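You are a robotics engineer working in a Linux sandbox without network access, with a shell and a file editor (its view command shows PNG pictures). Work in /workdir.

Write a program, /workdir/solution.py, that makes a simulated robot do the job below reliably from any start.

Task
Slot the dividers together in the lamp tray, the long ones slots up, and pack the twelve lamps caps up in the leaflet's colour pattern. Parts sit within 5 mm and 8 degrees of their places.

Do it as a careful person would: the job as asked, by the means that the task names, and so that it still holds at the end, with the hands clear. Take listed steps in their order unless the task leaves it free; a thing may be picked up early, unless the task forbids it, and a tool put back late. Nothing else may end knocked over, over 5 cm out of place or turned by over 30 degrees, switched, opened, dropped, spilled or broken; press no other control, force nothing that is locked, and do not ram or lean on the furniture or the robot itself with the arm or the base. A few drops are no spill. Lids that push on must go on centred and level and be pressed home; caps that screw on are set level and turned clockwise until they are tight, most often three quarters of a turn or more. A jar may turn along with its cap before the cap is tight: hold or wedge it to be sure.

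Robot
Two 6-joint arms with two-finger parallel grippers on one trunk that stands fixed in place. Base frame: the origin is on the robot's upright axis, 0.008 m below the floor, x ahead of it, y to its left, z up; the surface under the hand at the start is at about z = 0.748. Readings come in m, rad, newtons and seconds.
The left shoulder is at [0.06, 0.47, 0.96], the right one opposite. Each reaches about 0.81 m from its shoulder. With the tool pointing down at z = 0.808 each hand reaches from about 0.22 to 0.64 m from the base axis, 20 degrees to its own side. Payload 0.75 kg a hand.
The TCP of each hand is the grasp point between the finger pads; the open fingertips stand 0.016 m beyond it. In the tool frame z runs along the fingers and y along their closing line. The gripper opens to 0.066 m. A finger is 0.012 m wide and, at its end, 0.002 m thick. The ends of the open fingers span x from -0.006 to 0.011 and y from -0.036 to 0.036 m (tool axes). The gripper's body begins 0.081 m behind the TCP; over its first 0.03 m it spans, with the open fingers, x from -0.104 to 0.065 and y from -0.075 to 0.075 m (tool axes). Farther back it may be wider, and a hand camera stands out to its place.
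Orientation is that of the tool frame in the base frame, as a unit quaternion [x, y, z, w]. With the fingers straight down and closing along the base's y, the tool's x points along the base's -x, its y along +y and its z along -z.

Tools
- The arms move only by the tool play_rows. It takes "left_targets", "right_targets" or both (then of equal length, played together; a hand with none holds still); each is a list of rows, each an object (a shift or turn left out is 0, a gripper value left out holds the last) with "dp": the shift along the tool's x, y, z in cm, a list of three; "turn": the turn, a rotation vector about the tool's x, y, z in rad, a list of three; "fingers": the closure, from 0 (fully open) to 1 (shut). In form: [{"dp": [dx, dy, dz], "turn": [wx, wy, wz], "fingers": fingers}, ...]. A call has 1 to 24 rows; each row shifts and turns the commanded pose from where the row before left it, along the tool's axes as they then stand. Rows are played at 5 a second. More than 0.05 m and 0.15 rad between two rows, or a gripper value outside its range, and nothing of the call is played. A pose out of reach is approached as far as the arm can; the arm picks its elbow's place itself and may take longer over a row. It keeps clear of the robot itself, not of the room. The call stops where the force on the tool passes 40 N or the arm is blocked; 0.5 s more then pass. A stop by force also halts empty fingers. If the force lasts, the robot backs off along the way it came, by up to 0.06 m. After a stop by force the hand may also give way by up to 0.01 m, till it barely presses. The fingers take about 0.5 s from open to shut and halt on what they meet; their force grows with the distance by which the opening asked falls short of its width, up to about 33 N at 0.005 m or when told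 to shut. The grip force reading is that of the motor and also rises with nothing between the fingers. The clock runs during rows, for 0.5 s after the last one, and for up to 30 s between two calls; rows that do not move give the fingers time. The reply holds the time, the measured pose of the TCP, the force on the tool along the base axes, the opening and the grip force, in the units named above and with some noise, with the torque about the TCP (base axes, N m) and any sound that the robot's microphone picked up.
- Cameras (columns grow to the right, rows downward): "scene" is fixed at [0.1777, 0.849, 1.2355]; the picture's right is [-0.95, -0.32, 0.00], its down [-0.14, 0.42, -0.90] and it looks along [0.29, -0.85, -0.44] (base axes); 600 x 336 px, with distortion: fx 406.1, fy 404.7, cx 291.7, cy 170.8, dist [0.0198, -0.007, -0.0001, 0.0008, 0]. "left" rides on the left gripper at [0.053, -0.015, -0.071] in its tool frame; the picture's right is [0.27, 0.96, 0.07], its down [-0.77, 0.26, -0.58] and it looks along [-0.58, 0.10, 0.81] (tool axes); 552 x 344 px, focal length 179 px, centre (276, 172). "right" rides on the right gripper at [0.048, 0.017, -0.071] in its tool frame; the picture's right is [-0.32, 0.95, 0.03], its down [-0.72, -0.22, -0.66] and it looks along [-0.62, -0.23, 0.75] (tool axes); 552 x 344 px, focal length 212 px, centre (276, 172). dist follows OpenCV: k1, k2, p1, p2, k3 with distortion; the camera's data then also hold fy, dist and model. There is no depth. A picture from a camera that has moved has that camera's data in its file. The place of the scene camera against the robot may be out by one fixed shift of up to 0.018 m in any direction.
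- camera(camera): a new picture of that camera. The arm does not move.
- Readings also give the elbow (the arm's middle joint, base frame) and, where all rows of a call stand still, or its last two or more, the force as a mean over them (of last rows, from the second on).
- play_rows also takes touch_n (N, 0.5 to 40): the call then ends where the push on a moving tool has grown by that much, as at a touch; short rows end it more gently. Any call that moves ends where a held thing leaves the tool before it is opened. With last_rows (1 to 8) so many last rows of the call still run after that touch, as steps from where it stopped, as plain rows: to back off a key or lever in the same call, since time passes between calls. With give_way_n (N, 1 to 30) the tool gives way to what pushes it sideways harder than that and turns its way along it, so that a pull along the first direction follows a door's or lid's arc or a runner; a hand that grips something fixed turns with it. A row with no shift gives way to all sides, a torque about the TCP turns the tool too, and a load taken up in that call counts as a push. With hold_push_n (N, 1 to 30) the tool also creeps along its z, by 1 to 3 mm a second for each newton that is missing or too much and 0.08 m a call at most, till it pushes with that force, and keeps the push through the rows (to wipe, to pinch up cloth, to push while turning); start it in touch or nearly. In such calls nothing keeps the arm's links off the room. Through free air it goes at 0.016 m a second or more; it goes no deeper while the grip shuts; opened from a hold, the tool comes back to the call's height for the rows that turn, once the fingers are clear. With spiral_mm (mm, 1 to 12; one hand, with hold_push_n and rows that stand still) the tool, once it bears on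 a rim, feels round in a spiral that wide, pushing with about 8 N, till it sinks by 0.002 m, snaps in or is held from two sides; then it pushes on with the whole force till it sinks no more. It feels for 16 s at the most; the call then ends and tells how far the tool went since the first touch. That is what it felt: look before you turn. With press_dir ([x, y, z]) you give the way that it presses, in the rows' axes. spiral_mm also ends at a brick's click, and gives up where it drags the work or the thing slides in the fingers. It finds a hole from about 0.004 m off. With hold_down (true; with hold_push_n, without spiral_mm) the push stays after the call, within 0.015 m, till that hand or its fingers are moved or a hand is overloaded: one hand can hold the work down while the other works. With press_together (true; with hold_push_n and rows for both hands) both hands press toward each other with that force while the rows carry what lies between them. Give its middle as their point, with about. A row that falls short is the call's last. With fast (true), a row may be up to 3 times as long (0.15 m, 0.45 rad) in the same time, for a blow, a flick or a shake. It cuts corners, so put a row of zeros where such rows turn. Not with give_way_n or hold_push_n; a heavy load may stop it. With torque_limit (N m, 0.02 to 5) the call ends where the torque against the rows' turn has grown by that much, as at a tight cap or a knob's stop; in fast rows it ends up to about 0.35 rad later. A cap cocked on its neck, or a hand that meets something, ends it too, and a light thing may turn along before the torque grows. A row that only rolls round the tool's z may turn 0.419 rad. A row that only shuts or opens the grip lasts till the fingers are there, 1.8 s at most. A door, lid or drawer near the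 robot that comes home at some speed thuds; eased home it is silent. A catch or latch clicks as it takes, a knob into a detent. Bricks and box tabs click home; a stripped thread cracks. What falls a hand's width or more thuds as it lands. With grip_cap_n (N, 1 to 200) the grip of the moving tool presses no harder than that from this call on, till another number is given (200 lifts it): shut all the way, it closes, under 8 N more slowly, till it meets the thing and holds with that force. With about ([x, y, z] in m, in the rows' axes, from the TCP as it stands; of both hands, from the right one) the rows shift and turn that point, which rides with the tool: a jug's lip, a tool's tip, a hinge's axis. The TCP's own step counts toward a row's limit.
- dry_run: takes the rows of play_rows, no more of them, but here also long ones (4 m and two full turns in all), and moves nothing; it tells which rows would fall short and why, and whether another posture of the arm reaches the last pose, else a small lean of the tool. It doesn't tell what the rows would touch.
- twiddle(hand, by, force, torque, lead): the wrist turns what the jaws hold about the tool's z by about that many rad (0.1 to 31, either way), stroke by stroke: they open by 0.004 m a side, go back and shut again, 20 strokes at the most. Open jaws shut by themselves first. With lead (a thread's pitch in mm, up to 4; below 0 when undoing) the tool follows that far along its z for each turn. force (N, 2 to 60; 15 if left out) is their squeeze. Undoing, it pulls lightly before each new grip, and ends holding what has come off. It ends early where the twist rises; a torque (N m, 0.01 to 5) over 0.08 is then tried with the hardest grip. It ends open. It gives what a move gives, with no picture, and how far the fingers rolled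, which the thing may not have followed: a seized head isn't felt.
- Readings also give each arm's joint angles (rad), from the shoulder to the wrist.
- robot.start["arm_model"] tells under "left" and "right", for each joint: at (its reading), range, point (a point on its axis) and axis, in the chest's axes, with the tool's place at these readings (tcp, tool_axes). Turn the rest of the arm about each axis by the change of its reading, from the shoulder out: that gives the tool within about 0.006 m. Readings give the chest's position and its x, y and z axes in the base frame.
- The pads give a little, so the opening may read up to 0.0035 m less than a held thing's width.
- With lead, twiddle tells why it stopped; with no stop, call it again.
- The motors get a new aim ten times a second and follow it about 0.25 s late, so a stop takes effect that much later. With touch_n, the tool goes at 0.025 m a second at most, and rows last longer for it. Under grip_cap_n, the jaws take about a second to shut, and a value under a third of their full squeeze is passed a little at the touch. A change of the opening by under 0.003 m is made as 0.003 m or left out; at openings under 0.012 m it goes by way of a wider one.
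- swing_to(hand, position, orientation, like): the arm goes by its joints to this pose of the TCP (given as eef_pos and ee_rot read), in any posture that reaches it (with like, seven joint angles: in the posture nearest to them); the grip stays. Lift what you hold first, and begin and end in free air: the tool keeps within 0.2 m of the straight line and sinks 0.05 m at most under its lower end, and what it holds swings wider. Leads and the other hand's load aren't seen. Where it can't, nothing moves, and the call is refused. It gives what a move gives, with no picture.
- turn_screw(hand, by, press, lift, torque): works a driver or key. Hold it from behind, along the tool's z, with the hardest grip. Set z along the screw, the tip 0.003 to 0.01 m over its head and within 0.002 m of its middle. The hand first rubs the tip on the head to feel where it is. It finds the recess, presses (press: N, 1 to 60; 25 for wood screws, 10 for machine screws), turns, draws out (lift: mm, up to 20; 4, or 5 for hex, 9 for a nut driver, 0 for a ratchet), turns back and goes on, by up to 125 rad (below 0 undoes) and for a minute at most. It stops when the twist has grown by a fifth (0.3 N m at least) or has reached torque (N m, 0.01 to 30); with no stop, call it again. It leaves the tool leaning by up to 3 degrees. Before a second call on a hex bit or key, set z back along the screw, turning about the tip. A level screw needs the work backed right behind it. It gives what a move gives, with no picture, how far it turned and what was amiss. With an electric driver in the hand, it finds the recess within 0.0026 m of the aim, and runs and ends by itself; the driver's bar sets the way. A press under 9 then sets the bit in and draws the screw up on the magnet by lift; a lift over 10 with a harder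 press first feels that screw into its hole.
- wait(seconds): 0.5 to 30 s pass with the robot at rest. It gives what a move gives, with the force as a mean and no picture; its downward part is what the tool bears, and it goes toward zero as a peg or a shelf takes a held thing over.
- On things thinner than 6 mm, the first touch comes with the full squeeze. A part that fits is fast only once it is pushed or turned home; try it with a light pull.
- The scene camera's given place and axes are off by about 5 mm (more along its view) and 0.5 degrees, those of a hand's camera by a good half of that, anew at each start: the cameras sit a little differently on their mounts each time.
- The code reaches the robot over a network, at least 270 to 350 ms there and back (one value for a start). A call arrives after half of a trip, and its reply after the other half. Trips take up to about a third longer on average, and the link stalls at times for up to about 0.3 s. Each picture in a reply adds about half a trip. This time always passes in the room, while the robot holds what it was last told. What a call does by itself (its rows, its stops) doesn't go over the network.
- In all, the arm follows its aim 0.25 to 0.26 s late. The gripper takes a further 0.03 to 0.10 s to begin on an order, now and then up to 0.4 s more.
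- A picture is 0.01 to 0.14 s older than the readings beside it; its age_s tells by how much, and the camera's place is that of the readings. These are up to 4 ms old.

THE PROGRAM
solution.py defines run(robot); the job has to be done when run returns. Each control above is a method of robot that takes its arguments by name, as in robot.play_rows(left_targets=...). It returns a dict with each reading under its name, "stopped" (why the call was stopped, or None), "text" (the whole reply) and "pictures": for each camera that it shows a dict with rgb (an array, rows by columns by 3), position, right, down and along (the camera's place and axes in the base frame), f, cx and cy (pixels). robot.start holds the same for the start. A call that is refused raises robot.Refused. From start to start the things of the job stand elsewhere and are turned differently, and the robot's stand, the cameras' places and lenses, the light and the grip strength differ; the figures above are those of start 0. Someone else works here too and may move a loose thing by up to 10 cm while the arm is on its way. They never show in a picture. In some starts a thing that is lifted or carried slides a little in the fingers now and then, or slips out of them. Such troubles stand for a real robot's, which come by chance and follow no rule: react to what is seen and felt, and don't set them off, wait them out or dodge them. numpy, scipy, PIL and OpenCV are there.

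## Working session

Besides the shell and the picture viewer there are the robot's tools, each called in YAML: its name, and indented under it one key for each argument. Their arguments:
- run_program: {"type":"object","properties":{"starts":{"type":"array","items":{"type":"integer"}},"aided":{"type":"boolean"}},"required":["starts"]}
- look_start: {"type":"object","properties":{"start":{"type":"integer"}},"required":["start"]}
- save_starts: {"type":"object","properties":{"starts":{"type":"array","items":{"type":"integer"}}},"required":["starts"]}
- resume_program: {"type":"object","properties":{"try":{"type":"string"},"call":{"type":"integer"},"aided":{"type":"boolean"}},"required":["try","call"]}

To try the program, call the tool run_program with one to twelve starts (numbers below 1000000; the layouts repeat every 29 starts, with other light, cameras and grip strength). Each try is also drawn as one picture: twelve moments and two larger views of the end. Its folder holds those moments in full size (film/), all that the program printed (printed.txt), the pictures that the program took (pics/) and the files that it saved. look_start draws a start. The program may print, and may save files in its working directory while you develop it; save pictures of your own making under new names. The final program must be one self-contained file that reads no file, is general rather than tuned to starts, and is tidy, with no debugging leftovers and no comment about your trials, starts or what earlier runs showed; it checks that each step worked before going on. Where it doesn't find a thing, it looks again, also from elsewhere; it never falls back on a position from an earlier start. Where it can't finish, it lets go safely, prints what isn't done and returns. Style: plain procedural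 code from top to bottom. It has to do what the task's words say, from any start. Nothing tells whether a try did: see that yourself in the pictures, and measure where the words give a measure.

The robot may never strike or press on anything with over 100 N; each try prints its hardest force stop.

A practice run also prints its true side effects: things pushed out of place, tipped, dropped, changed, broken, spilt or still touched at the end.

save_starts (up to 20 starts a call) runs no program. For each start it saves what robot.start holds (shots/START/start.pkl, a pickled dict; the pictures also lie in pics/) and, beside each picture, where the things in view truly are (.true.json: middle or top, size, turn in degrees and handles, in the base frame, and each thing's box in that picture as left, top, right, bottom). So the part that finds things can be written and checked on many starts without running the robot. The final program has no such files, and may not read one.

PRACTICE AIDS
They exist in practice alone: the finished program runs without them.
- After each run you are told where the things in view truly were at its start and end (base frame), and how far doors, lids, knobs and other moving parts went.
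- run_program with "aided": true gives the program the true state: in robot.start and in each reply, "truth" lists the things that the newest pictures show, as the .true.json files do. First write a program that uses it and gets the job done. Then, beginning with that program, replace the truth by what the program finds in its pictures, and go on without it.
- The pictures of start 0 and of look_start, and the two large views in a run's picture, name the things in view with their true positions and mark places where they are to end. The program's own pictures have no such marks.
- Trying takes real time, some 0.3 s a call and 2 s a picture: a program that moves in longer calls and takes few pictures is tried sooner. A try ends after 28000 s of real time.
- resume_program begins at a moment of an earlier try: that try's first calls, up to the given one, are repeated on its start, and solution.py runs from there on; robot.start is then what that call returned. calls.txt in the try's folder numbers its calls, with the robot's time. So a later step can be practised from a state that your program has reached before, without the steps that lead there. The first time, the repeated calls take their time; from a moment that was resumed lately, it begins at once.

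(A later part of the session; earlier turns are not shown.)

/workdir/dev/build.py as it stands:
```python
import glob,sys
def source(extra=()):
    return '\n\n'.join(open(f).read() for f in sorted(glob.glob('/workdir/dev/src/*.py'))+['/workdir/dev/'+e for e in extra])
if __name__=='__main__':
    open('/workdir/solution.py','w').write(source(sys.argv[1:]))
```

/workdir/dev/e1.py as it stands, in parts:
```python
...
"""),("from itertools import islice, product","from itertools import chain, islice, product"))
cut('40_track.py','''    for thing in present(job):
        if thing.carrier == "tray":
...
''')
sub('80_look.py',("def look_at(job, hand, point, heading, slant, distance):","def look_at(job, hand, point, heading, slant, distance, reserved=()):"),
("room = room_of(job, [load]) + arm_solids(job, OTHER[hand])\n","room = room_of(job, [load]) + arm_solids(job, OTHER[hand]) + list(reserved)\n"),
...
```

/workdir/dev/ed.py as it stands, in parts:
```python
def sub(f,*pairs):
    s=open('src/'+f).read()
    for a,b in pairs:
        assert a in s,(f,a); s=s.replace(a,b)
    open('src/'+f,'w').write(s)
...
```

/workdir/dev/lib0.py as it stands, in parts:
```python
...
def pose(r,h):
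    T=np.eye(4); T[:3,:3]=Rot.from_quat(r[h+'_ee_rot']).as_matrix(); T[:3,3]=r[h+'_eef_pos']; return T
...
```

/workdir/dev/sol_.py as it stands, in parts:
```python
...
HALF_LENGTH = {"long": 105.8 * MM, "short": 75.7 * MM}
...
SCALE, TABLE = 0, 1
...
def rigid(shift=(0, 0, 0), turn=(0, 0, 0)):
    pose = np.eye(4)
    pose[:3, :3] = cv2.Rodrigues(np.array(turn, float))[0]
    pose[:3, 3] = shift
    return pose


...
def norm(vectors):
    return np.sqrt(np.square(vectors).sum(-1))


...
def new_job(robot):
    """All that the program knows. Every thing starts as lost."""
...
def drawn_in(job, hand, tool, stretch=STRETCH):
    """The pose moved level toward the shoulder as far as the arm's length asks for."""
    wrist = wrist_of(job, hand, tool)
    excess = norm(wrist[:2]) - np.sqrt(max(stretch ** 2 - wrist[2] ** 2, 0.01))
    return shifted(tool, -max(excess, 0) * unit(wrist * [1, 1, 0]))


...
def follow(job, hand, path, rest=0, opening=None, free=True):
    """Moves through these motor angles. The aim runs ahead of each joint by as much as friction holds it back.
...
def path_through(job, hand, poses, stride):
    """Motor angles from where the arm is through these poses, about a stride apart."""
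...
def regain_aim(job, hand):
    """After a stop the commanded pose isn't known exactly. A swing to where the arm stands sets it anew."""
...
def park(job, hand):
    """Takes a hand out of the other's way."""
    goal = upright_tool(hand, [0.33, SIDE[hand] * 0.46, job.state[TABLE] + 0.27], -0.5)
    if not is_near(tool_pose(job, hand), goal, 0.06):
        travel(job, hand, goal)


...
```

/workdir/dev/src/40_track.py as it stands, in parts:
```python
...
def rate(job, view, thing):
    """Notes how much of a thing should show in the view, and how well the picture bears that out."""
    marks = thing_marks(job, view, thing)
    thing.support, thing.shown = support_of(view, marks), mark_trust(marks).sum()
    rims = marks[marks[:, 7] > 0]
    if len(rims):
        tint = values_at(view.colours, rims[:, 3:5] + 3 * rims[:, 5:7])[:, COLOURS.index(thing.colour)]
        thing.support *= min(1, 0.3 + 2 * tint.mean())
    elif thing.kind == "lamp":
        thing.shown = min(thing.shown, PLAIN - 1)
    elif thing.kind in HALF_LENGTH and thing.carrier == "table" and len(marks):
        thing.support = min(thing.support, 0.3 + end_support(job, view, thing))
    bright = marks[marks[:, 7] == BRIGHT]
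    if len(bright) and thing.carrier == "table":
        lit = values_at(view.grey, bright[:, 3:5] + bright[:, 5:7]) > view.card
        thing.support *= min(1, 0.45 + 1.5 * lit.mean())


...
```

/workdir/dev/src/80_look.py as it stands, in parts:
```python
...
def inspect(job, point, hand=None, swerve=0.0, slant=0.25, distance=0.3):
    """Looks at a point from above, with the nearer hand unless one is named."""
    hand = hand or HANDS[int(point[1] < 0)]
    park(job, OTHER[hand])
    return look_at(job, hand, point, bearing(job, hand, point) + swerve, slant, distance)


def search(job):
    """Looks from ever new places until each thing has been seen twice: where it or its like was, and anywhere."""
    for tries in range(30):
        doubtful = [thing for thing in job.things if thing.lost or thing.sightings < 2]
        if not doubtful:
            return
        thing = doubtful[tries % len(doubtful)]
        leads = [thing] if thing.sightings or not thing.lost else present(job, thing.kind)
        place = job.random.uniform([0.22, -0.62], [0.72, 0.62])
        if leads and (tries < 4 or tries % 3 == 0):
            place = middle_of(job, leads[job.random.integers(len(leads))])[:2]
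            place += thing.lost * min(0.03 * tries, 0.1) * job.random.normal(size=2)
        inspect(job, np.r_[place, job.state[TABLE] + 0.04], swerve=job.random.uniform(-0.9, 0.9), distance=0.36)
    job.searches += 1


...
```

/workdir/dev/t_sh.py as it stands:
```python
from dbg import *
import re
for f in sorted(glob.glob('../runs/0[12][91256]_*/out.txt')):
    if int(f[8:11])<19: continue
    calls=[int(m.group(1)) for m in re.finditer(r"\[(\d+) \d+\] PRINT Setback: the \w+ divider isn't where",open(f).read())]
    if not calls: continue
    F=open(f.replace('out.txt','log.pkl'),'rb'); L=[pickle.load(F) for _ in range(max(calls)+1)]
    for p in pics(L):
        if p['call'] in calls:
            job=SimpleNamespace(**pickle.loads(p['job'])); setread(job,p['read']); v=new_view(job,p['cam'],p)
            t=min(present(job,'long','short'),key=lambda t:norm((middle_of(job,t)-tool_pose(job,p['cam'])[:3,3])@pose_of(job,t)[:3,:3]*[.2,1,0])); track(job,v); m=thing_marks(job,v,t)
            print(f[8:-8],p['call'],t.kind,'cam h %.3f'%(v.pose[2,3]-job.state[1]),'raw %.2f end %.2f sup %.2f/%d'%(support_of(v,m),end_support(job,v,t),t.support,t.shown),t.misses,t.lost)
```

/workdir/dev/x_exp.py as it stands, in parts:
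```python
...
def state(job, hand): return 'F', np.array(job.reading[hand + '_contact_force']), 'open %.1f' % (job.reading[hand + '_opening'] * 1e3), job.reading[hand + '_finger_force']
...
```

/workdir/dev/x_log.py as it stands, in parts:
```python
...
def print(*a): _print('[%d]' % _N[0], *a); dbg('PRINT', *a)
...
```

```bash
cd /workdir/dev; python3 - <<'E'
from ed import *
sub('80_look.py',("""        if leads and (tries < 4 or tries % 3 == 0):
""","""        racked = thing.kind in HALF_LENGTH and not thing.sightings  # Dividers start close to their like.
        if leads and (tries < (16 if racked else 4) or tries % 3 == 0):
"""),("min(0.03 * tries, 0.1) *","min(0.03 * tries, 0.05 if racked else 0.1) *"),
("""        inspect(job, np.r_[place, job.state[TABLE] + 0.04], swerve=job.random.uniform(-0.9, 0.9), distance=0.36)
""","""        swerve, slant, distance = job.random.uniform([-0.9, 0, 0.36], [0.9, 0.3, 0.42])
        inspect(job, np.r_[place, job.state[TABLE] + 0.04], swerve=swerve, slant=slant, distance=distance)
"""))
sub('40_track.py',("""and len(marks):
        thing.support = min(thing.support, 0.3 + end""","""and len(marks):
        if view.pose[2, 3] < job.state[TABLE] + 0.16:  # So low, the hand shades it, and brightness tells nothing.
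            return
        thing.support = min(thing.support, 0.3 + end"""))
E
python3 lint.py; python3 t_sh.py; python3 build.py; diff -r src src_024
```

```text
unused ['run'] twice set()
run unused set() undefined {'setback'} shadow set()
2158 lines
019_start78 49 long cam h 0.149 raw 0.75 end 0.00 sup 0.75/148 0 False
019_start78 55 long cam h 0.148 raw 0.77 end 0.00 sup 0.77/150 0 False
021_start90 78 long cam h 0.063 raw 0.56 end 0.67 sup 0.56/24 0 False
021_start90 86 long cam h 0.062 raw 0.56 end 1.00 sup 0.56/22 0 False
022_start108 141 short cam h 0.319 raw 0.60 end 0.00 sup 0.30/99 2 True
026_start129 185 long cam h 0.146 raw 0.78 end 0.00 sup 0.78/184 0 False
026_start129 191 long cam h 0.146 raw 0.79 end 0.00 sup 0.79/179 0 False
diff -r src/40_track.py src_024/40_track.py
238,239d237
<         if view.pose[2, 3] < job.state[TABLE] + 0.16:  # So low, the hand shades it, and brightness tells nothing.
<             return
318,319c316
<     whole = not (sighted and thing.kind in HALF_LENGTH) or shows_whole(job, view, thing.kind, pose_of(job, thing))
<     result = thing.support * (thing.shown >= PLAIN and whole), snapshot(job)
---
>     result = thing.support * (thing.shown >= PLAIN), snapshot(job)
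diff -r src/60_find.py src_024/60_find.py
118c118
<     """Whether enough of a cardboard part's top shows to tell its length: of a divider both ends, and from near by."""
---
>     """Whether enough of a cardboard part's top shows to tell its length."""
121,122c121
<     near = norm(pose[:3, 3] - view.pose[:3, 3]) < 0.5
<     return shown.mean() > 0.45 and (kind == "tray" or (near and shown[:4].all() and shown[-4:].all()))
---
>     return shown.mean() > 0.45 and (kind == "tray" or shown[[0, -1]].all())
146c145
<             spread, least = (sliding(0, 0.05), 0.72) if kind == "tray" else (sliding(0, 0.03, 3 * MM, 0.02), 0.77)
---
>             spread = sliding(0, 0.05) if kind == "tray" else sliding(0, 0.03, 3 * MM, 0.02)
151c150
<                     adopt(job, view, [trial(job, view, missing(job, kind)[0], pose, "table", spread, True)], least)
---
>                     adopt(job, view, [trial(job, view, missing(job, kind)[0], pose, "table", spread, True)], 0.72)
diff -r src/80_look.py src_024/80_look.py
53,54c53
<         racked = thing.kind in HALF_LENGTH and not thing.sightings  # Dividers start close to their like.
<         if leads and (tries < (16 if racked else 4) or tries % 3 == 0):
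---
>         if leads and (tries < 4 or tries % 3 == 0):
56,58c55,56
<             place += thing.lost * min(0.03 * tries, 0.05 if racked else 0.1) * job.random.normal(size=2)
<         swerve, slant, distance = job.random.uniform([-0.9, 0, 0.36], [0.9, 0.3, 0.42])
<         inspect(job, np.r_[place, job.state[TABLE] + 0.04], swerve=swerve, slant=slant, distance=distance)
---
>             place += thing.lost * min(0.03 * tries, 0.1) * job.random.normal(size=2)
>         inspect(job, np.r_[place, job.state[TABLE] + 0.04], swerve=job.random.uniform(-0.9, 0.9), distance=0.36)
86,87d83
<     for divider in present(job, "long", "short"):  # After a survey that failed, their kinds may be mixed up.
<         divider.lost, divider.sightings = True, 0
```

run_program:
  starts: [136,137,138,139,140,141,142,143,144,156,158,160]

```text
start 136: the program ran to its end; ended at 1286 s after 683 calls; force stops 0; side effects: none; picture: runs/027_start136/film.png
truly, at the start (base frame, m): lamp tray middle [0.515, 0.028, 0.768], turned -110.0 degrees; long divider middle [0.397, 0.254, 0.777], turned -95.0 degrees; long divider middle [0.442, 0.25, 0.777], turned -95.0 degrees; short divider middle [0.306, -0.287, 0.777], turned 82.0 degrees; short divider middle [0.351, -0.293, 0.777], turned 82.0 degrees; short divider middle [0.396, -0.299, 0.777], turned 82.0 degrees; red lamp middle [0.36, 0.033, 0.798], turned -74.0 degrees; blue lamp middle [0.526, -0.358, 0.798], turned -164.0 degrees; yellow lamp middle [0.61, 0.291, 0.798], turned 102.0 degrees; red lamp middle [0.544, 0.216, 0.798], turned 77.0 degrees; blue lamp middle [0.528, 0.282, 0.798], turned 53.0 degrees; yellow lamp middle [0.608, -0.202, 0.798], turned -177.0 degrees; red lamp middle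 [0.553, 0.409, 0.798], turned -3.0 degrees; blue lamp middle [0.622, -0.448, 0.798], turned -3.0 degrees; yellow lamp middle [0.417, -0.415, 0.798], turned 156.0 degrees; red lamp middle [0.406, -0.49, 0.798], turned 44.0 degrees
truly, at the end (base frame, m): lamp tray middle [0.516, 0.027, 0.768], turned -111.0 degrees; long divider middle [0.542, 0.018, 0.776], turned -111.0 degrees; long divider middle [0.49, 0.038, 0.776], turned -111.0 degrees; short divider middle [0.516, 0.027, 0.776], turned 159.0 degrees; short divider middle [0.496, -0.025, 0.776], turned 159.0 degrees; short divider middle [0.536, 0.079, 0.776], turned -21.0 degrees; red lamp middle [0.506, 0.001, 0.802], turned -64.0 degrees; blue lamp middle [0.484, -0.051, 0.802], turned -135.0 degrees; yellow lamp middle [0.602, 0.086, 0.802], turned 96.0 degrees; red lamp middle [0.579, 0.034, 0.802], turned 118.0 degrees; blue lamp middle [0.547, 0.104, 0.802], turned 47.0 degrees; yellow lamp middle [0.526, 0.053, 0.802], turned -133.0 degrees; red lamp middle [0.434, -0.03, 0.802], turned 108.0 degrees; blue lamp middle [0.557, -0.019, 0.802], turned 54.0 degrees; yellow lamp middle [0.453, 0.021, 0.802], turned 167.0 degrees; red lamp middle [0.493, 0.126, 0.802], turned 99.0 degrees
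Setback: the right arm stopped: stopped in row 6 (right hand): the held thing left the tool; the commanded pose is now the measured one
Setback: the left arm stopped: stopped in row 6 (left hand): the held thing left the tool; the commanded pose is now the measured one
Done: the dividers are slotted together and the lamps stand in the leaflet's pattern.

start 137: the program ran to its end; ended at 1016 s after 541 calls; force stops 0; side effects: none; picture: runs/027_start137/film.png
truly, at the start (base frame, m): lamp tray middle [0.49, 0.013, 0.756], turned 5.0 degrees; long divider middle [0.306, 0.366, 0.764], turned -88.0 degrees; long divider middle [0.35, 0.368, 0.764], turned -88.0 degrees; short divider middle [0.328, -0.283, 0.764], turned 94.0 degrees; short divider middle [0.372, -0.279, 0.764], turned 94.0 degrees; short divider middle [0.415, -0.276, 0.764], turned 94.0 degrees; red lamp middle [0.753, -0.308, 0.784], turned 47.0 degrees; blue lamp middle [0.615, -0.225, 0.784], turned 160.0 degrees; yellow lamp middle [0.366, 0.164, 0.784], turned 56.0 degrees; red lamp middle [0.667, 0.403, 0.784], turned -19.0 degrees; blue lamp middle [0.483, 0.182, 0.784], turned 116.0 degrees; yellow lamp middle [0.742, -0.225, 0.784], turned 156.0 degrees; red lamp middle [0.415, -0.118, 0.784], turned -119.0 degrees; blue lamp middle [0.484, 0.353, 0.784], turned -80.0 degrees; yellow lamp middle [0.549, -0.358, 0.784], turned -166.0 degrees; red lamp middle [0.427, 0.485, 0.784], turned -74.0 degrees
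truly, at the end (base frame, m): lamp tray middle [0.487, 0.009, 0.756], turned 6.0 degrees; long divider middle [0.489, -0.017, 0.763], turned 6.0 degrees; long divider middle [0.484, 0.036, 0.763], turned 6.0 degrees; short divider middle [0.54, 0.014, 0.763], turned -84.0 degrees; short divider middle [0.487, 0.009, 0.763], turned -85.0 degrees; short divider middle [0.433, 0.004, 0.763], turned -85.0 degrees; red lamp middle [0.519, -0.04, 0.789], turned 39.0 degrees; blue lamp middle [0.566, 0.016, 0.789], turned -118.0 degrees; yellow lamp middle [0.41, -0.052, 0.789], turned 79.0 degrees; red lamp middle [0.563, 0.069, 0.789], turned -56.0 degrees; blue lamp middle [0.466, -0.048, 0.789], turned 169.0 degrees; yellow lamp middle [0.572, -0.037, 0.789], turned -151.0 degrees; red lamp middle [0.46, 0.006, 0.789], turned 143.0 degrees; blue lamp middle [0.405, 0.002, 0.789], turned -98.0 degrees; yellow lamp middle [0.515, 0.012, 0.789], turned -99.0 degrees; red lamp middle [0.4, 0.056, 0.789], turned -111.0 degrees
Setback: the long divider didn't go into its place
Done: the dividers are slotted together and the lamps stand in the leaflet's pattern.

start 138: the program ran to its end; ended at 1016 s after 554 calls; force stops 0; side effects: none; picture: runs/027_start138/film.png
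truly, at the start (base frame, m): lamp tray middle [0.511, -0.105, 0.758], turned -25.0 degrees; long divider middle [0.427, 0.176, 0.767], turned -102.0 degrees; long divider middle [0.471, 0.166, 0.767], turned -102.0 degrees; short divider middle [0.343, -0.357, 0.767], turned 79.0 degrees; short divider middle [0.388, -0.366, 0.767], turned 79.0 degrees; short divider middle [0.432, -0.374, 0.767], turned 79.0 degrees; red lamp middle [0.514, 0.338, 0.788], turned 40.0 degrees; yellow lamp middle [0.601, -0.281, 0.788], turned -107.0 degrees; blue lamp middle [0.539, 0.199, 0.788], turned -164.0 degrees; red lamp middle [0.331, -0.202, 0.788], turned 14.0 degrees; yellow lamp middle [0.3, -0.533, 0.788], turned -115.0 degrees; blue lamp middle [0.667, 0.04, 0.788], turned 80.0 degrees; red lamp middle [0.402, -0.53, 0.788], turned 7.0 degrees; yellow lamp middle [0.691, -0.408, 0.788], turned -19.0 degrees; blue lamp middle [0.43, -0.625, 0.788], turned 171.0 degrees; red lamp middle [0.535, 0.031, 0.788], turned -54.0 degrees
truly, at the end (base frame, m): lamp tray middle [0.513, -0.104, 0.758], turned -25.0 degrees; long divider middle [0.525, -0.079, 0.766], turned -25.0 degrees; long divider middle [0.501, -0.13, 0.766], turned -25.0 degrees; short divider middle [0.564, -0.128, 0.766], turned -115.0 degrees; short divider middle [0.513, -0.104, 0.766], turned 65.0 degrees; short divider middle [0.463, -0.08, 0.766], turned 65.0 degrees; red lamp middle [0.413, -0.119, 0.792], turned 139.0 degrees; yellow lamp middle [0.588, -0.139, 0.792], turned -57.0 degrees; blue lamp middle [0.488, -0.093, 0.792], turned -110.0 degrees; red lamp middle [0.537, -0.115, 0.792], turned 169.0 degrees; yellow lamp middle [0.464, -0.143, 0.792], turned -61.0 degrees; blue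 lamp middle [0.463, -0.019, 0.792], turned 25.0 degrees; red lamp middle [0.565, -0.192, 0.792], turned 58.0 degrees; yellow lamp middle [0.563, -0.065, 0.792], turned 16.0 degrees; blue lamp middle [0.613, -0.089, 0.792], turned 100.0 degrees; red lamp middle [0.512, -0.043, 0.792], turned -67.0 degrees
Setback: the blue lamp has slid in the fingers, or its place has moved
Done: the dividers are slotted together and the lamps stand in the leaflet's pattern.

start 139: the program ran to its end; ended at 1064 s after 622 calls; force stops 10, the hardest at 40 N; side effects: none; picture: runs/027_start139/film.png
truly, at the start (base frame, m): lamp tray middle [0.454, 0.084, 0.762], turned 152.0 degrees; long divider middle [0.257, 0.394, 0.77], turned -99.0 degrees; long divider middle [0.3, 0.388, 0.77], turned -99.0 degrees; short divider middle [0.313, -0.232, 0.77], turned 117.0 degrees; short divider middle [0.352, -0.212, 0.77], turned 117.0 degrees; short divider middle [0.391, -0.193, 0.77], turned 117.0 degrees; red lamp middle [0.379, -0.385, 0.79], turned 100.0 degrees; yellow lamp middle [0.398, 0.502, 0.79], turned -92.0 degrees; blue lamp middle [0.474, -0.129, 0.79], turned -13.0 degrees; red lamp middle [0.351, -0.081, 0.79], turned 27.0 degrees; yellow lamp middle [0.561, 0.431, 0.79], turned 25.0 degrees; blue lamp middle [0.445, 0.381, 0.79], turned 17.0 degrees; red lamp middle [0.507, -0.199, 0.79], turned 79.0 degrees; yellow lamp middle [0.559, -0.112, 0.79], turned -179.0 degrees; blue lamp middle [0.359, 0.327, 0.79], turned 127.0 degrees; red lamp middle [0.367, 0.406, 0.79], turned 94.0 degrees
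truly, at the end (base frame, m): lamp tray middle [0.448, 0.092, 0.762], turned 156.0 degrees; long divider middle [0.437, 0.067, 0.769], turned -24.0 degrees; long divider middle [0.458, 0.116, 0.769], turned -24.0 degrees; short divider middle [0.497, 0.07, 0.769], turned -113.0 degrees; short divider middle [0.448, 0.092, 0.769], turned -113.0 degrees; short divider middle [0.399, 0.114, 0.769], turned 67.0 degrees; red lamp middle [0.354, 0.076, 0.794], turned 151.0 degrees; yellow lamp middle [0.374, 0.122, 0.794], turned -174.0 degrees; blue lamp middle [0.544, 0.105, 0.794], turned -19.0 degrees; red lamp middle [0.472, 0.081, 0.794], turned 18.0 degrees; yellow lamp middle [0.403, 0.053, 0.794], turned -28.0 degrees; blue lamp middle [0.421, 0.102, 0.794], turned -33.0 degrees; red lamp middle [0.5, 0.01, 0.794], turned 130.0 degrees; yellow lamp middle [0.524, 0.059, 0.794], turned 156.0 degrees; blue lamp middle [0.396, 0.173, 0.794], turned 118.0 degrees; red lamp middle [0.446, 0.15, 0.794], turned 86.0 degrees
Setback: the right arm stopped: stopped in row 13 (right hand): the force on the tool passed its limit at 40 N (the readings are from after the stop); the commanded pose is now the measured one
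Setback: the right arm stopped: stopped in row 22 (right hand): the force on the tool passed its limit at 40 N (the readings are from after the stop); the commanded pose is now the measured one
Setback: the right arm stopped: stopped in row 4 (right hand): the force on the tool passed its limit at 40 N (the readings are from after the stop); the commanded pose is now the measured one
Setback: the right arm stopped: stopped in row 3 (right hand): the force on the tool passed its limit at 40 N (the readings are from after the stop); the commanded pose is now the measured one
Setback: the right arm stopped: stopped in row 2 (right hand): the force on the tool passed its limit at 40 N (the readings are from after the stop); the commanded pose is now the measured one
Setback: the right arm stopped: stopped in row 4 (right hand): the force on the tool passed its limit at 40 N (the readings are from after the stop); the commanded pose is now the measured one
Setback: the right arm stopped: stopped in row 3 (right hand): the force on the tool passed its limit at 40 N (the readings are from after the stop); the commanded pose is now the measured one
Setback: the right arm stopped: stopped in row 3 (right hand): the force on the tool passed its limit at 40 N (the readings are from after the stop); the commanded pose is now the measured one
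Setback: the right arm stopped: stopped in row 3 (right hand): the force on the tool passed its limit at 40 N (the readings are from after the stop); the commanded pose is now the measured one
Setback: the right arm stopped: stopped in row 3 (right hand): the force on the tool passed its limit at 40 N (the readings are from after the stop); the commanded pose is now the measured one
Setback: the left hand doesn't get to its place
Setback: the blue lamp has slid in the fingers, or its place has moved
Done: the dividers are slotted together and the lamps stand in the leaflet's pattern.

start 140: the program ran to its end; ended at 975 s after 516 calls; force stops 0; side effects: none; picture: runs/027_start140/film.png
truly, at the start (base frame, m): lamp tray middle [0.469, 0.009, 0.768], turned 94.0 degrees; long divider middle [0.268, 0.197, 0.776], turned -74.0 degrees; long divider middle [0.308, 0.209, 0.776], turned -74.0 degrees; short divider middle [0.457, -0.269, 0.776], turned 97.0 degrees; short divider middle [0.498, -0.264, 0.776], turned 97.0 degrees; short divider middle [0.54, -0.259, 0.776], turned 97.0 degrees; yellow lamp middle [0.636, -0.055, 0.795], turned 82.0 degrees; blue lamp middle [0.635, -0.196, 0.795], turned 127.0 degrees; red lamp middle [0.678, -0.289, 0.795], turned -85.0 degrees; yellow lamp middle [0.505, 0.216, 0.795], turned -166.0 degrees; blue lamp middle [0.399, 0.272, 0.795], turned 62.0 degrees; red lamp middle [0.591, 0.065, 0.795], turned -71.0 degrees; yellow lamp middle [0.442, 0.214, 0.795], turned 163.0 degrees; blue lamp middle [0.303, 0.357, 0.795], turned -74.0 degrees; red lamp middle [0.424, 0.371, 0.795], turned -84.0 degrees; yellow lamp middle [0.44, -0.486, 0.795], turned -160.0 degrees
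truly, at the end (base frame, m): lamp tray middle [0.468, 0.009, 0.768], turned 94.0 degrees; long divider middle [0.494, 0.011, 0.775], turned -86.0 degrees; long divider middle [0.443, 0.007, 0.775], turned -86.0 degrees; short divider middle [0.468, 0.009, 0.775], turned -177.0 degrees; short divider middle [0.472, -0.042, 0.775], turned -176.0 degrees; short divider middle [0.465, 0.06, 0.775], turned 3.0 degrees; yellow lamp middle [0.518, 0.036, 0.799], turned 26.0 degrees; blue lamp middle [0.521, -0.012, 0.799], turned 146.0 degrees; red lamp middle [0.466, 0.033, 0.799], turned -35.0 degrees; yellow lamp middle [0.471, -0.017, 0.799], turned -175.0 degrees; blue lamp middle [0.416, 0.03, 0.799], turned 57.0 degrees; red lamp middle [0.525, -0.067, 0.799], turned -7.0 degrees; yellow lamp middle [0.423, -0.073, 0.799], turned -10.0 degrees; blue lamp middle [0.463, 0.086, 0.799], turned -7.0 degrees; red lamp middle [0.513, 0.09, 0.799], turned 55.0 degrees; yellow lamp middle [0.413, 0.082, 0.799], turned 55.0 degrees
Done: the dividers are slotted together and the lamps stand in the leaflet's pattern.

start 141: the program ran to its end; ended at 1011 s after 535 calls; force stops 0; side effects: none; picture: runs/027_start141/film.png
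truly, at the start (base frame, m): lamp tray middle [0.476, -0.014, 0.754], turned -13.0 degrees; long divider middle [0.41, 0.259, 0.762], turned -90.0 degrees; long divider middle [0.449, 0.259, 0.762], turned -90.0 degrees; short divider middle [0.309, -0.16, 0.762], turned 65.0 degrees; short divider middle [0.345, -0.177, 0.762], turned 65.0 degrees; short divider middle [0.38, -0.194, 0.762], turned 65.0 degrees; red lamp middle [0.427, -0.219, 0.78], turned 131.0 degrees; yellow lamp middle [0.585, -0.349, 0.78], turned 144.0 degrees; blue lamp middle [0.575, -0.262, 0.78], turned -93.0 degrees; red lamp middle [0.298, 0.034, 0.78], turned -120.0 degrees; yellow lamp middle [0.295, 0.347, 0.78], turned 81.0 degrees; blue lamp middle [0.363, -0.431, 0.78], turned -35.0 degrees; red lamp middle [0.369, 0.118, 0.78], turned -130.0 degrees; yellow lamp middle [0.46, -0.43, 0.78], turned 75.0 degrees; blue lamp middle [0.583, -0.154, 0.78], turned -2.0 degrees; red lamp middle [0.309, 0.217, 0.78], turned -54.0 degrees
truly, at the end (base frame, m): lamp tray middle [0.478, -0.01, 0.754], turned -13.0 degrees; long divider middle [0.484, 0.013, 0.761], turned -13.0 degrees; long divider middle [0.472, -0.034, 0.761], turned 167.0 degrees; short divider middle [0.526, -0.021, 0.761], turned -104.0 degrees; short divider middle [0.478, -0.01, 0.761], turned 76.0 degrees; short divider middle [0.43, 0.001, 0.761], turned -105.0 degrees; red lamp middle [0.466, 0.044, 0.784], turned 179.0 degrees; yellow lamp middle [0.55, -0.025, 0.784], turned -124.0 degrees; blue lamp middle [0.454, -0.005, 0.784], turned -76.0 degrees; red lamp middle [0.502, -0.014, 0.784], turned -88.0 degrees; yellow lamp middle [0.443, -0.054, 0.784], turned -68.0 degrees; blue lamp middle [0.416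, 0.053, 0.784], turned 117.0 degrees; red lamp middle [0.538, -0.075, 0.784], turned 172.0 degrees; yellow lamp middle [0.406, 0.007, 0.784], turned 107.0 degrees; blue lamp middle [0.56, 0.021, 0.784], turned 45.0 degrees; red lamp middle [0.395, -0.04, 0.784], turned -80.0 degrees
Done: the dividers are slotted together and the lamps stand in the leaflet's pattern.

start 142: the program ran to its end; ended at 1211 s after 655 calls; force stops 0; side effects: none; picture: runs/027_start142/film.png
truly, at the start (base frame, m): lamp tray middle [0.533, -0.027, 0.772], turned -135.0 degrees; long divider middle [0.307, 0.303, 0.78], turned -85.0 degrees; long divider middle [0.348, 0.307, 0.78], turned -85.0 degrees; short divider middle [0.404, -0.274, 0.78], turned 114.0 degrees; short divider middle [0.441, -0.257, 0.78], turned 114.0 degrees; short divider middle [0.479, -0.241, 0.78], turned 114.0 degrees; red lamp middle [0.697, 0.337, 0.799], turned -117.0 degrees; yellow lamp middle [0.34, -0.15, 0.799], turned -79.0 degrees; blue lamp middle [0.635, -0.285, 0.799], turned -26.0 degrees; red lamp middle [0.505, 0.303, 0.799], turned -176.0 degrees; yellow lamp middle [0.643, 0.17, 0.799], turned 104.0 degrees; blue lamp middle [0.347, 0.046, 0.799], turned -10.0 degrees; red lamp middle [0.421, 0.357, 0.799], turned -70.0 degrees; yellow lamp middle [0.555, -0.279, 0.799], turned 5.0 degrees; blue lamp middle [0.536, 0.402, 0.799], turned 126.0 degrees; red lamp middle [0.706, -0.376, 0.799], turned -49.0 degrees
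truly, at the end (base frame, m): lamp tray middle [0.533, -0.023, 0.772], turned -135.0 degrees; long divider middle [0.552, -0.041, 0.779], turned 45.0 degrees; long divider middle [0.515, -0.005, 0.779], turned 45.0 degrees; short divider middle [0.533, -0.023, 0.779], turned 135.0 degrees; short divider middle [0.569, 0.012, 0.779], turned -45.0 degrees; short divider middle [0.497, -0.059, 0.779], turned -45.0 degrees; red lamp middle [0.553, 0.066, 0.803], turned -146.0 degrees; yellow lamp middle [0.48, -0.076, 0.803], turned -32.0 degrees; blue lamp middle [0.625, -0.007, 0.803], turned -70.0 degrees; red lamp middle [0.514, -0.042, 0.803], turned 52.0 degrees; yellow lamp middle [0.588, 0.028, 0.803], turned 106.0 degrees; blue lamp middle [0.48, -0.005, 0.803], turned 36.0 degrees; red lamp middle [0.445, -0.04, 0.803], turned -129.0 degrees; yellow lamp middle [0.553, -0.076, 0.803], turned 37.0 degrees; blue lamp middle [0.515, -0.113, 0.803], turned 7.0 degrees; red lamp middle [0.589, -0.04, 0.803], turned -48.0 degrees
Setback: the short divider has slid in the fingers, or its place has moved
Setback: the short divider didn't go into its place
Setback: the short divider didn't go into its place
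Done: the dividers are slotted together and the lamps stand in the leaflet's pattern.

start 143: the program ran to its end; ended at 984 s after 537 calls; force stops 0; side effects: none; picture: runs/027_start143/film.png
truly, at the start (base frame, m): lamp tray middle [0.494, -0.182, 0.767], turned 157.0 degrees; long divider middle [0.453, 0.158, 0.775], turned -127.0 degrees; long divider middle [0.485, 0.133, 0.775], turned -127.0 degrees; short divider middle [0.29, -0.398, 0.775], turned 80.0 degrees; short divider middle [0.33, -0.406, 0.775], turned 80.0 degrees; short divider middle [0.37, -0.413, 0.775], turned 80.0 degrees; red lamp middle [0.52, -0.571, 0.794], turned 142.0 degrees; yellow lamp middle [0.346, -0.08, 0.794], turned -88.0 degrees; blue lamp middle [0.659, 0.278, 0.794], turned -177.0 degrees; red lamp middle [0.657, -0.586, 0.794], turned -34.0 degrees; yellow lamp middle [0.531, -0.35, 0.794], turned 67.0 degrees; blue lamp middle [0.56, 0.323, 0.794], turned 55.0 degrees; red lamp middle [0.499, -0.04, 0.794], turned 108.0 degrees; yellow lamp middle [0.605, -0.048, 0.794], turned -21.0 degrees; blue lamp middle [0.454, -0.377, 0.794], turned -28.0 degrees; red lamp middle [0.357, -0.535, 0.794], turned 77.0 degrees
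truly, at the end (base frame, m): lamp tray middle [0.494, -0.18, 0.767], turned 158.0 degrees; long divider middle [0.503, -0.156, 0.774], turned 158.0 degrees; long divider middle [0.484, -0.203, 0.774], turned 158.0 degrees; short divider middle [0.541, -0.199, 0.774], turned 67.0 degrees; short divider middle [0.494, -0.18, 0.774], turned 68.0 degrees; short divider middle [0.447, -0.161, 0.774], turned 67.0 degrees; red lamp middle [0.546, -0.255, 0.798], turned -179.0 degrees; yellow lamp middle [0.423, -0.149, 0.798], turned -123.0 degrees; blue lamp middle [0.443, -0.104, 0.798], turned -166.0 degrees; red lamp middle [0.518, -0.189, 0.798], turned 4.0 degrees; yellow lamp middle [0.564, -0.208, 0.798], turned 91.0 degrees; blue lamp middle [0.499, -0.236, 0.798], turned -26.0 degrees; red lamp middle [0.492, -0.122, 0.798], turned 104.0 degrees; yellow lamp middle [0.539, -0.143, 0.798], turned -57.0 degrees; blue lamp middle [0.47, -0.17, 0.798], turned -19.0 degrees; red lamp middle [0.405, -0.198, 0.798], turned 116.0 degrees
Setback: the red lamp has slid in the fingers, or its place has moved
Done: the dividers are slotted together and the lamps stand in the leaflet's pattern.

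start 144: the program ran to its end; ended at 994 s after 528 calls; force stops 0; side effects: none; picture: runs/027_start144/film.png
truly, at the start (base frame, m): lamp tray middle [0.454, 0.046, 0.766], turned -63.0 degrees; long divider middle [0.237, 0.297, 0.773], turned -78.0 degrees; long divider middle [0.276, 0.305, 0.773], turned -78.0 degrees; short divider middle [0.323, -0.223, 0.773], turned 102.0 degrees; short divider middle [0.363, -0.214, 0.773], turned 102.0 degrees; short divider middle [0.402, -0.206, 0.773], turned 102.0 degrees; red lamp middle [0.705, -0.19, 0.792], turned -69.0 degrees; blue lamp middle [0.522, -0.142, 0.792], turned 31.0 degrees; yellow lamp middle [0.465, 0.447, 0.792], turned 77.0 degrees; red lamp middle [0.572, -0.078, 0.792], turned 93.0 degrees; blue lamp middle [0.642, 0.389, 0.792], turned -125.0 degrees; yellow lamp middle [0.497, -0.311, 0.792], turned -131.0 degrees; red lamp middle [0.477, -0.443, 0.792], turned 80.0 degrees; blue lamp middle [0.596, 0.049, 0.792], turned 104.0 degrees; yellow lamp middle [0.309, -0.033, 0.792], turned 13.0 degrees; red lamp middle [0.378, 0.254, 0.792], turned 25.0 degrees
truly, at the end (base frame, m): lamp tray middle [0.452, 0.042, 0.766], turned -62.0 degrees; long divider middle [0.475, 0.054, 0.772], turned -63.0 degrees; long divider middle [0.43, 0.031, 0.772], turned -63.0 degrees; short divider middle [0.475, -0.003, 0.772], turned 28.0 degrees; short divider middle [0.452, 0.042, 0.772], turned -153.0 degrees; short divider middle [0.429, 0.087, 0.772], turned -153.0 degrees; red lamp middle [0.465, 0.02, 0.796], turned -71.0 degrees; blue lamp middle [0.396, 0.041, 0.796], turned 31.0 degrees; yellow lamp middle [0.442, 0.064, 0.796], turned 60.0 degrees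; red lamp middle [0.485, 0.088, 0.796], turned 110.0 degrees; blue lamp middle [0.486, -0.028, 0.796], turned -158.0 degrees; yellow lamp middle [0.418, -0.003, 0.796], turned -103.0 degrees; red lamp middle [0.442, -0.048, 0.796], turned 139.0 degrees; blue lamp middle [0.509, 0.045, 0.796], turned 87.0 degrees; yellow lamp middle [0.534, -0.003, 0.796], turned 41.0 degrees; red lamp middle [0.374, 0.088, 0.796], turned 40.0 degrees
Done: the dividers are slotted together and the lamps stand in the leaflet's pattern.

start 156: the program ran to its end; ended at 1412 s after 750 calls; force stops 1, the hardest at 40 N; side effects: none; picture: runs/027_start156/film.png
truly, at the start (base frame, m): lamp tray middle [0.428, 0.06, 0.755], turned -84.0 degrees; long divider middle [0.327, 0.398, 0.762], turned -83.0 degrees; long divider middle [0.367, 0.403, 0.762], turned -83.0 degrees; short divider middle [0.36, -0.236, 0.762], turned 102.0 degrees; short divider middle [0.399, -0.228, 0.762], turned -79.0 degrees; short divider middle [0.438, -0.22, 0.762], turned 102.0 degrees; red lamp middle [0.376, -0.402, 0.781], turned 79.0 degrees; blue lamp middle [0.345, -0.117, 0.781], turned 133.0 degrees; yellow lamp middle [0.576, 0.218, 0.781], turned -87.0 degrees; red lamp middle [0.507, 0.54, 0.781], turned 23.0 degrees; blue lamp middle [0.277, 0.169, 0.781], turned 98.0 degrees; yellow lamp middle [0.487, 0.276, 0.781], turned 16.0 degrees; red lamp middle [0.577, 0.05, 0.781], turned -33.0 degrees; blue lamp middle [0.603, 0.131, 0.781], turned -100.0 degrees; yellow lamp middle [0.282, 0.036, 0.781], turned 157.0 degrees; red lamp middle [0.613, -0.352, 0.781], turned 175.0 degrees
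truly, at the end (base frame, m): lamp tray middle [0.425, 0.061, 0.755], turned -85.0 degrees; long divider middle [0.449, 0.063, 0.761], turned -85.0 degrees; long divider middle [0.4, 0.059, 0.761], turned -85.0 degrees; short divider middle [0.429, 0.012, 0.761], turned 5.0 degrees; short divider middle [0.425, 0.061, 0.761], turned -175.0 degrees; short divider middle [0.42, 0.11, 0.761], turned 4.0 degrees; red lamp middle [0.369, 0.131, 0.785], turned 25.0 degrees; blue lamp middle [0.431, -0.012, 0.785], turned 124.0 degrees; yellow lamp middle [0.482, -0.01, 0.785], turned -110.0 degrees; red lamp middle [0.473, 0.09, 0.785], turned -45.0 degrees; blue lamp middle [0.373, 0.082, 0.785], turned -165.0 degrees; yellow lamp middle [0.423, 0.085, 0.785], turned 7.0 degrees; red lamp middle [0.428, 0.036, 0.785], turned -19.0 degrees; blue lamp middle [0.42, 0.135, 0.785], turned 49.0 degrees; yellow lamp middle [0.375, 0.034, 0.785], turned 96.0 degrees; red lamp middle [0.382, -0.018, 0.785], turned -149.0 degrees
Setback: the left arm stopped: stopped in row 6 (left hand): the held thing left the tool; the commanded pose is now the measured one
Setback: the left arm stopped: stopped in row 9 (left hand): the held thing left the tool; the commanded pose is now the measured one
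Setback: the right arm stopped: stopped in row 21 (right hand): the force on the tool passed its limit at 40 N (the readings are from after the stop); the commanded pose is now the measured one
Setback: the right hand doesn't get to its place
Setback: the left arm stopped: stopped in row 6 (left hand): the held thing left the tool; the commanded pose is now the measured one
Done: the dividers are slotted together and the lamps stand in the leaflet's pattern.

start 158: the program ran to its end; ended at 907 s after 505 calls; force stops 0; side effects: none; picture: runs/027_start158/film.png
truly, at the start (base frame, m): lamp tray middle [0.458, -0.106, 0.768], turned -89.0 degrees; long divider middle [0.326, 0.225, 0.777], turned -105.0 degrees; long divider middle [0.368, 0.214, 0.777], turned -105.0 degrees; short divider middle [0.205, -0.4, 0.772], turned 73.0 degrees; short divider middle [0.265, -0.422, 0.777], turned 74.0 degrees; short divider middle [0.307, -0.434, 0.777], turned 74.0 degrees; blue lamp middle [0.422, -0.407, 0.797], turned 135.0 degrees; yellow lamp middle [0.679, 0.246, 0.797], turned 167.0 degrees; red lamp middle [0.53, 0.295, 0.797], turned -117.0 degrees; blue lamp middle [0.284, -0.167, 0.797], turned 53.0 degrees; yellow lamp middle [0.642, -0.365, 0.797], turned -118.0 degrees; red lamp middle [0.331, 0.025, 0.797], turned -148.0 degrees; blue lamp middle [0.353, -0.275, 0.797], turned 140.0 degrees; yellow lamp middle [0.508, -0.323, 0.797], turned 77.0 degrees; red lamp middle [0.39, -0.469, 0.797], turned -5.0 degrees; blue lamp middle [0.434, 0.211, 0.797], turned -163.0 degrees
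truly, at the end (base frame, m): lamp tray middle [0.46, -0.105, 0.768], turned -89.0 degrees; long divider middle [0.487, -0.104, 0.776], turned -89.0 degrees; long divider middle [0.433, -0.105, 0.776], turned -89.0 degrees; short divider middle [0.459, -0.05, 0.776], turned -179.0 degrees; short divider middle [0.46, -0.104, 0.776], turned 1.0 degrees; short divider middle [0.461, -0.16, 0.776], turned 1.0 degrees; blue lamp middle [0.461, -0.132, 0.802], turned 168.0 degrees; yellow lamp middle [0.461, -0.022, 0.802], turned 170.0 degrees; red lamp middle [0.406, -0.134, 0.802], turned 156.0 degrees; blue lamp middle [0.402, -0.021, 0.802], turned 39.0 degrees; yellow lamp middle [0.516, -0.131, 0.802], turned -85.0 degrees; red lamp middle [0.46, -0.077, 0.802], turned -159.0 degrees; blue lamp middle [0.407, -0.189, 0.802], turned 160.0 degrees; yellow lamp middle [0.462, -0.187, 0.802], turned 111.0 degrees; red lamp middle [0.517, -0.186, 0.802], turned 43.0 degrees; blue lamp middle [0.513, -0.077, 0.802], turned 110.0 degrees
Done: the dividers are slotted together and the lamps stand in the leaflet's pattern.

start 160: the program ran to its end; ended at 1262 s after 694 calls; force stops 0; side effects: none; picture: runs/027_start160/film.png
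truly, at the start (base frame, m): lamp tray middle [0.52, -0.096, 0.774], turned -115.0 degrees; long divider middle [0.389, 0.173, 0.782], turned -109.0 degrees; long divider middle [0.43, 0.159, 0.782], turned -109.0 degrees; short divider middle [0.357, -0.346, 0.782], turned 71.0 degrees; short divider middle [0.398, -0.36, 0.782], turned 71.0 degrees; short divider middle [0.439, -0.374, 0.782], turned 71.0 degrees; red lamp middle [0.527, -0.274, 0.802], turned -172.0 degrees; yellow lamp middle [0.514, -0.472, 0.802], turned 54.0 degrees; blue lamp middle [0.315, -0.527, 0.802], turned -155.0 degrees; red lamp middle [0.751, 0.269, 0.802], turned 180.0 degrees; yellow lamp middle [0.656, -0.097, 0.802], turned 167.0 degrees; blue lamp middle [0.333, -0.144, 0.802], turned -9.0 degrees; red lamp middle [0.516, 0.299, 0.802], turned -25.0 degrees; yellow lamp middle [0.635, -0.235, 0.802], turned -47.0 degrees; blue lamp middle [0.716, 0.101, 0.802], turned -150.0 degrees; red lamp middle [0.628, 0.2, 0.802], turned -166.0 degrees
truly, at the end (base frame, m): lamp tray middle [0.521, -0.093, 0.774], turned -115.0 degrees; long divider middle [0.545, -0.105, 0.781], turned -115.0 degrees; long divider middle [0.497, -0.081, 0.781], turned -115.0 degrees; short divider middle [0.544, -0.044, 0.781], turned -26.0 degrees; short divider middle [0.521, -0.093, 0.781], turned 154.0 degrees; short divider middle [0.498, -0.142, 0.781], turned -26.0 degrees; red lamp middle [0.583, -0.091, 0.806], turned -179.0 degrees; yellow lamp middle [0.486, -0.166, 0.806], turned 71.0 degrees; blue lamp middle [0.461, -0.094, 0.806], turned 163.0 degrees; red lamp middle [0.507, 0.004, 0.806], turned 125.0 degrees; yellow lamp middle [0.555, -0.02, 0.806], turned 159.0 degrees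; blue lamp middle [0.536, -0.189, 0.806], turned 177.0 degrees; red lamp middle [0.508, -0.118, 0.806], turned 5.0 degrees; yellow lamp middle [0.484, -0.045, 0.806], turned -25.0 degrees; blue lamp middle [0.606, -0.044, 0.806], turned -175.0 degrees; red lamp middle [0.439, -0.144, 0.806], turned -112.0 degrees
Setback: the right arm stopped: stopped in row 5 (right hand): the held thing left the tool; the commanded pose is now the measured one
Setback: the right hand doesn't get to its place
Setback: the left arm stopped: stopped in row 8 (left hand): the held thing left the tool; the commanded pose is now the measured one
Done: the dividers are slotted together and the lamps stand in the leaflet's pattern.
```

View /workdir/runs/027_start139/film.png

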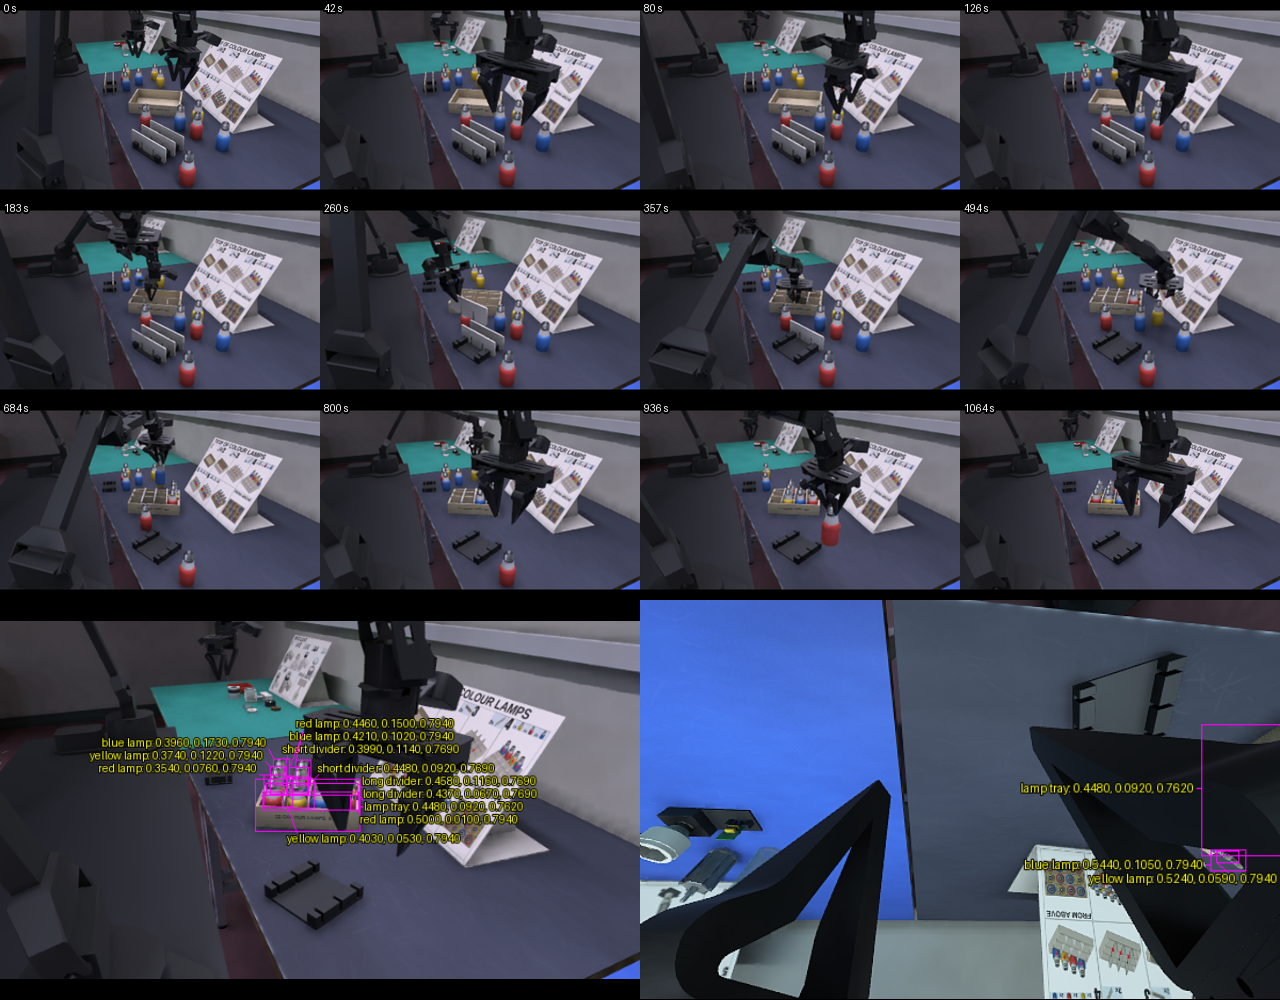

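```bash
cd /workdir/dev; cp -r src src_027; cp ../solution.py good_027.py; ls ../runs/027_start139/film | head -40; grep -n -B2 swing_to ../runs/027_start139/calls.txt | head -80; grep -n -i "stop\|force" ../runs/027_start139/calls.txt | head -20
```

```text
00_0s.png
01_42s.png
02_80s.png
03_126s.png
04_183s.png
05_260s.png
06_357s.png
07_494s.png
08_684s.png
09_800s.png
10_936s.png
11_1064s.png
1:1 0.9 s swing_to
2-2 3.5 s play_rows
3:3 4.6 s swing_to
--
149-149 299.4 s camera
150-150 303.1 s play_rows
151:151 304.2 s swing_to
--
185-185 364.2 s camera
186-186 367.7 s play_rows
187:187 368.7 s swing_to
--
234-234 445.6 s camera
235-235 447.6 s play_rows
236:236 448.6 s swing_to
--
258-258 482.5 s play_rows
259-259 482.8 s camera
260:260 486.0 s swing_to
--
277-277 513.5 s play_rows
278-278 516.4 s play_rows
279:279 517.4 s swing_to
--
285-285 526.5 s play_rows
286-286 529.3 s play_rows
287:287 530.4 s swing_to
--
294-294 540.6 s play_rows
295-295 543.5 s play_rows
296:296 544.5 s swing_to
```

```bash
cd /workdir/dev; cat > x_str.py <<'E'
def run(robot):
    np.set_printoptions(suppress=True, precision=1)
    job = new_job(robot); hand = "right"
    park(job, "left"); park(job, "right")
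    def at(b, s):
        T = rigid(np.r_[job.shoulder[hand][:2] + 0.8 * np.array([np.cos(b), np.sin(b)]), 0.95], b * Z) @ rigid(turn=(np.pi - 0.28) * Y)
        return drawn_in(job, hand, T, s)
    def go(poses, stride):
        n = 0
        while n < 8:
            try:
                follow(job, hand, path_through(job, hand, poses, stride), 2); break
            except Setback:
                n += 1; regain_aim(job, hand)
        return '%d/%.0f' % (n, norm(np.array(job.reading[hand + "_contact_force"])))
    go([at(0.65, 0.5)], 0.036)
    for s, stride in ((0.6, 0.036), (0.6, 0.024), (0.6, 0.016), (0.6, 0.01), (0.59, 0.036), (0.58, 0.036)):
        print(s, stride, [go([at(*p)], stride) for p in ((0.65, s), (1.13, s), (0.65, s), (0.65, 0.5), (1.13, s), (0.65, 0.57), (1.13, s), (0.65, 0.5))])
E
python3 build.py x_str.py
```

```text
(no output)
```

run_program:
  starts: [139]

```text
start 139: the program ran to its end; ended at 194 s after 59 calls; force stops 0; side effects: none; picture: runs/028_start139/film.png
truly, at the start (base frame, m): lamp tray middle [0.454, 0.084, 0.762], turned 152.0 degrees; long divider middle [0.257, 0.394, 0.77], turned -99.0 degrees; long divider middle [0.3, 0.388, 0.77], turned -99.0 degrees; short divider middle [0.313, -0.232, 0.77], turned 117.0 degrees; short divider middle [0.352, -0.212, 0.77], turned 117.0 degrees; short divider middle [0.391, -0.193, 0.77], turned 117.0 degrees; red lamp middle [0.379, -0.385, 0.79], turned 100.0 degrees; yellow lamp middle [0.398, 0.502, 0.79], turned -92.0 degrees; blue lamp middle [0.474, -0.129, 0.79], turned -13.0 degrees; red lamp middle [0.351, -0.081, 0.79], turned 27.0 degrees; yellow lamp middle [0.561, 0.431, 0.79], turned 25.0 degrees; blue lamp middle [0.445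, 0.381, 0.79], turned 17.0 degrees; red lamp middle [0.507, -0.199, 0.79], turned 79.0 degrees; yellow lamp middle [0.559, -0.112, 0.79], turned -179.0 degrees; blue lamp middle [0.359, 0.327, 0.79], turned 127.0 degrees; red lamp middle [0.367, 0.406, 0.79], turned 94.0 degrees
truly, at the end (base frame, m): lamp tray middle [0.454, 0.084, 0.762], turned 152.0 degrees; long divider middle [0.257, 0.394, 0.77], turned -99.0 degrees; long divider middle [0.3, 0.388, 0.77], turned -99.0 degrees; short divider middle [0.313, -0.232, 0.77], turned 117.0 degrees; short divider middle [0.352, -0.212, 0.77], turned 117.0 degrees; short divider middle [0.391, -0.193, 0.77], turned 117.0 degrees; red lamp middle [0.379, -0.385, 0.79], turned 100.0 degrees; yellow lamp middle [0.398, 0.502, 0.79], turned -92.0 degrees; blue lamp middle [0.474, -0.129, 0.79], turned -13.0 degrees; red lamp middle [0.351, -0.081, 0.79], turned 27.0 degrees; yellow lamp middle [0.561, 0.431, 0.79], turned 25.0 degrees; blue lamp middle [0.445, 0.381, 0.79], turned 17.0 degrees; red lamp middle [0.507, -0.199, 0.79], turned 79.0 degrees; yellow lamp middle [0.559, -0.112, 0.79], turned -179.0 degrees; blue lamp middle [0.359, 0.327, 0.79], turned 127.0 degrees; red lamp middle [0.367, 0.406, 0.79], turned 94.0 degrees
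0.6 0.036 ['0/35', '0/6', '0/7', '0/23', '0/36', '0/33', '0/19', '0/23']
0.6 0.024 ['0/35', '0/6', '0/34', '0/23', '0/36', '0/9', '0/16', '0/22']
0.6 0.016 ['0/36', '0/24', '0/15', '0/23', '0/23', '0/25', '0/36', '0/24']
0.6 0.01 ['0/36', '0/16', '0/4', '0/22', '0/36', '0/32', '0/11', '0/23']
0.59 0.036 ['0/25', '0/40', '0/18', '0/22', '0/36', '0/34', '0/35', '0/22']
0.58 0.036 ['0/25', '0/36', '0/11', '0/22', '0/33', '0/32', '0/32', '0/24']
```

```bash
cd /workdir/dev; python3 build.py x_log.py
```

```text
(no output)
```

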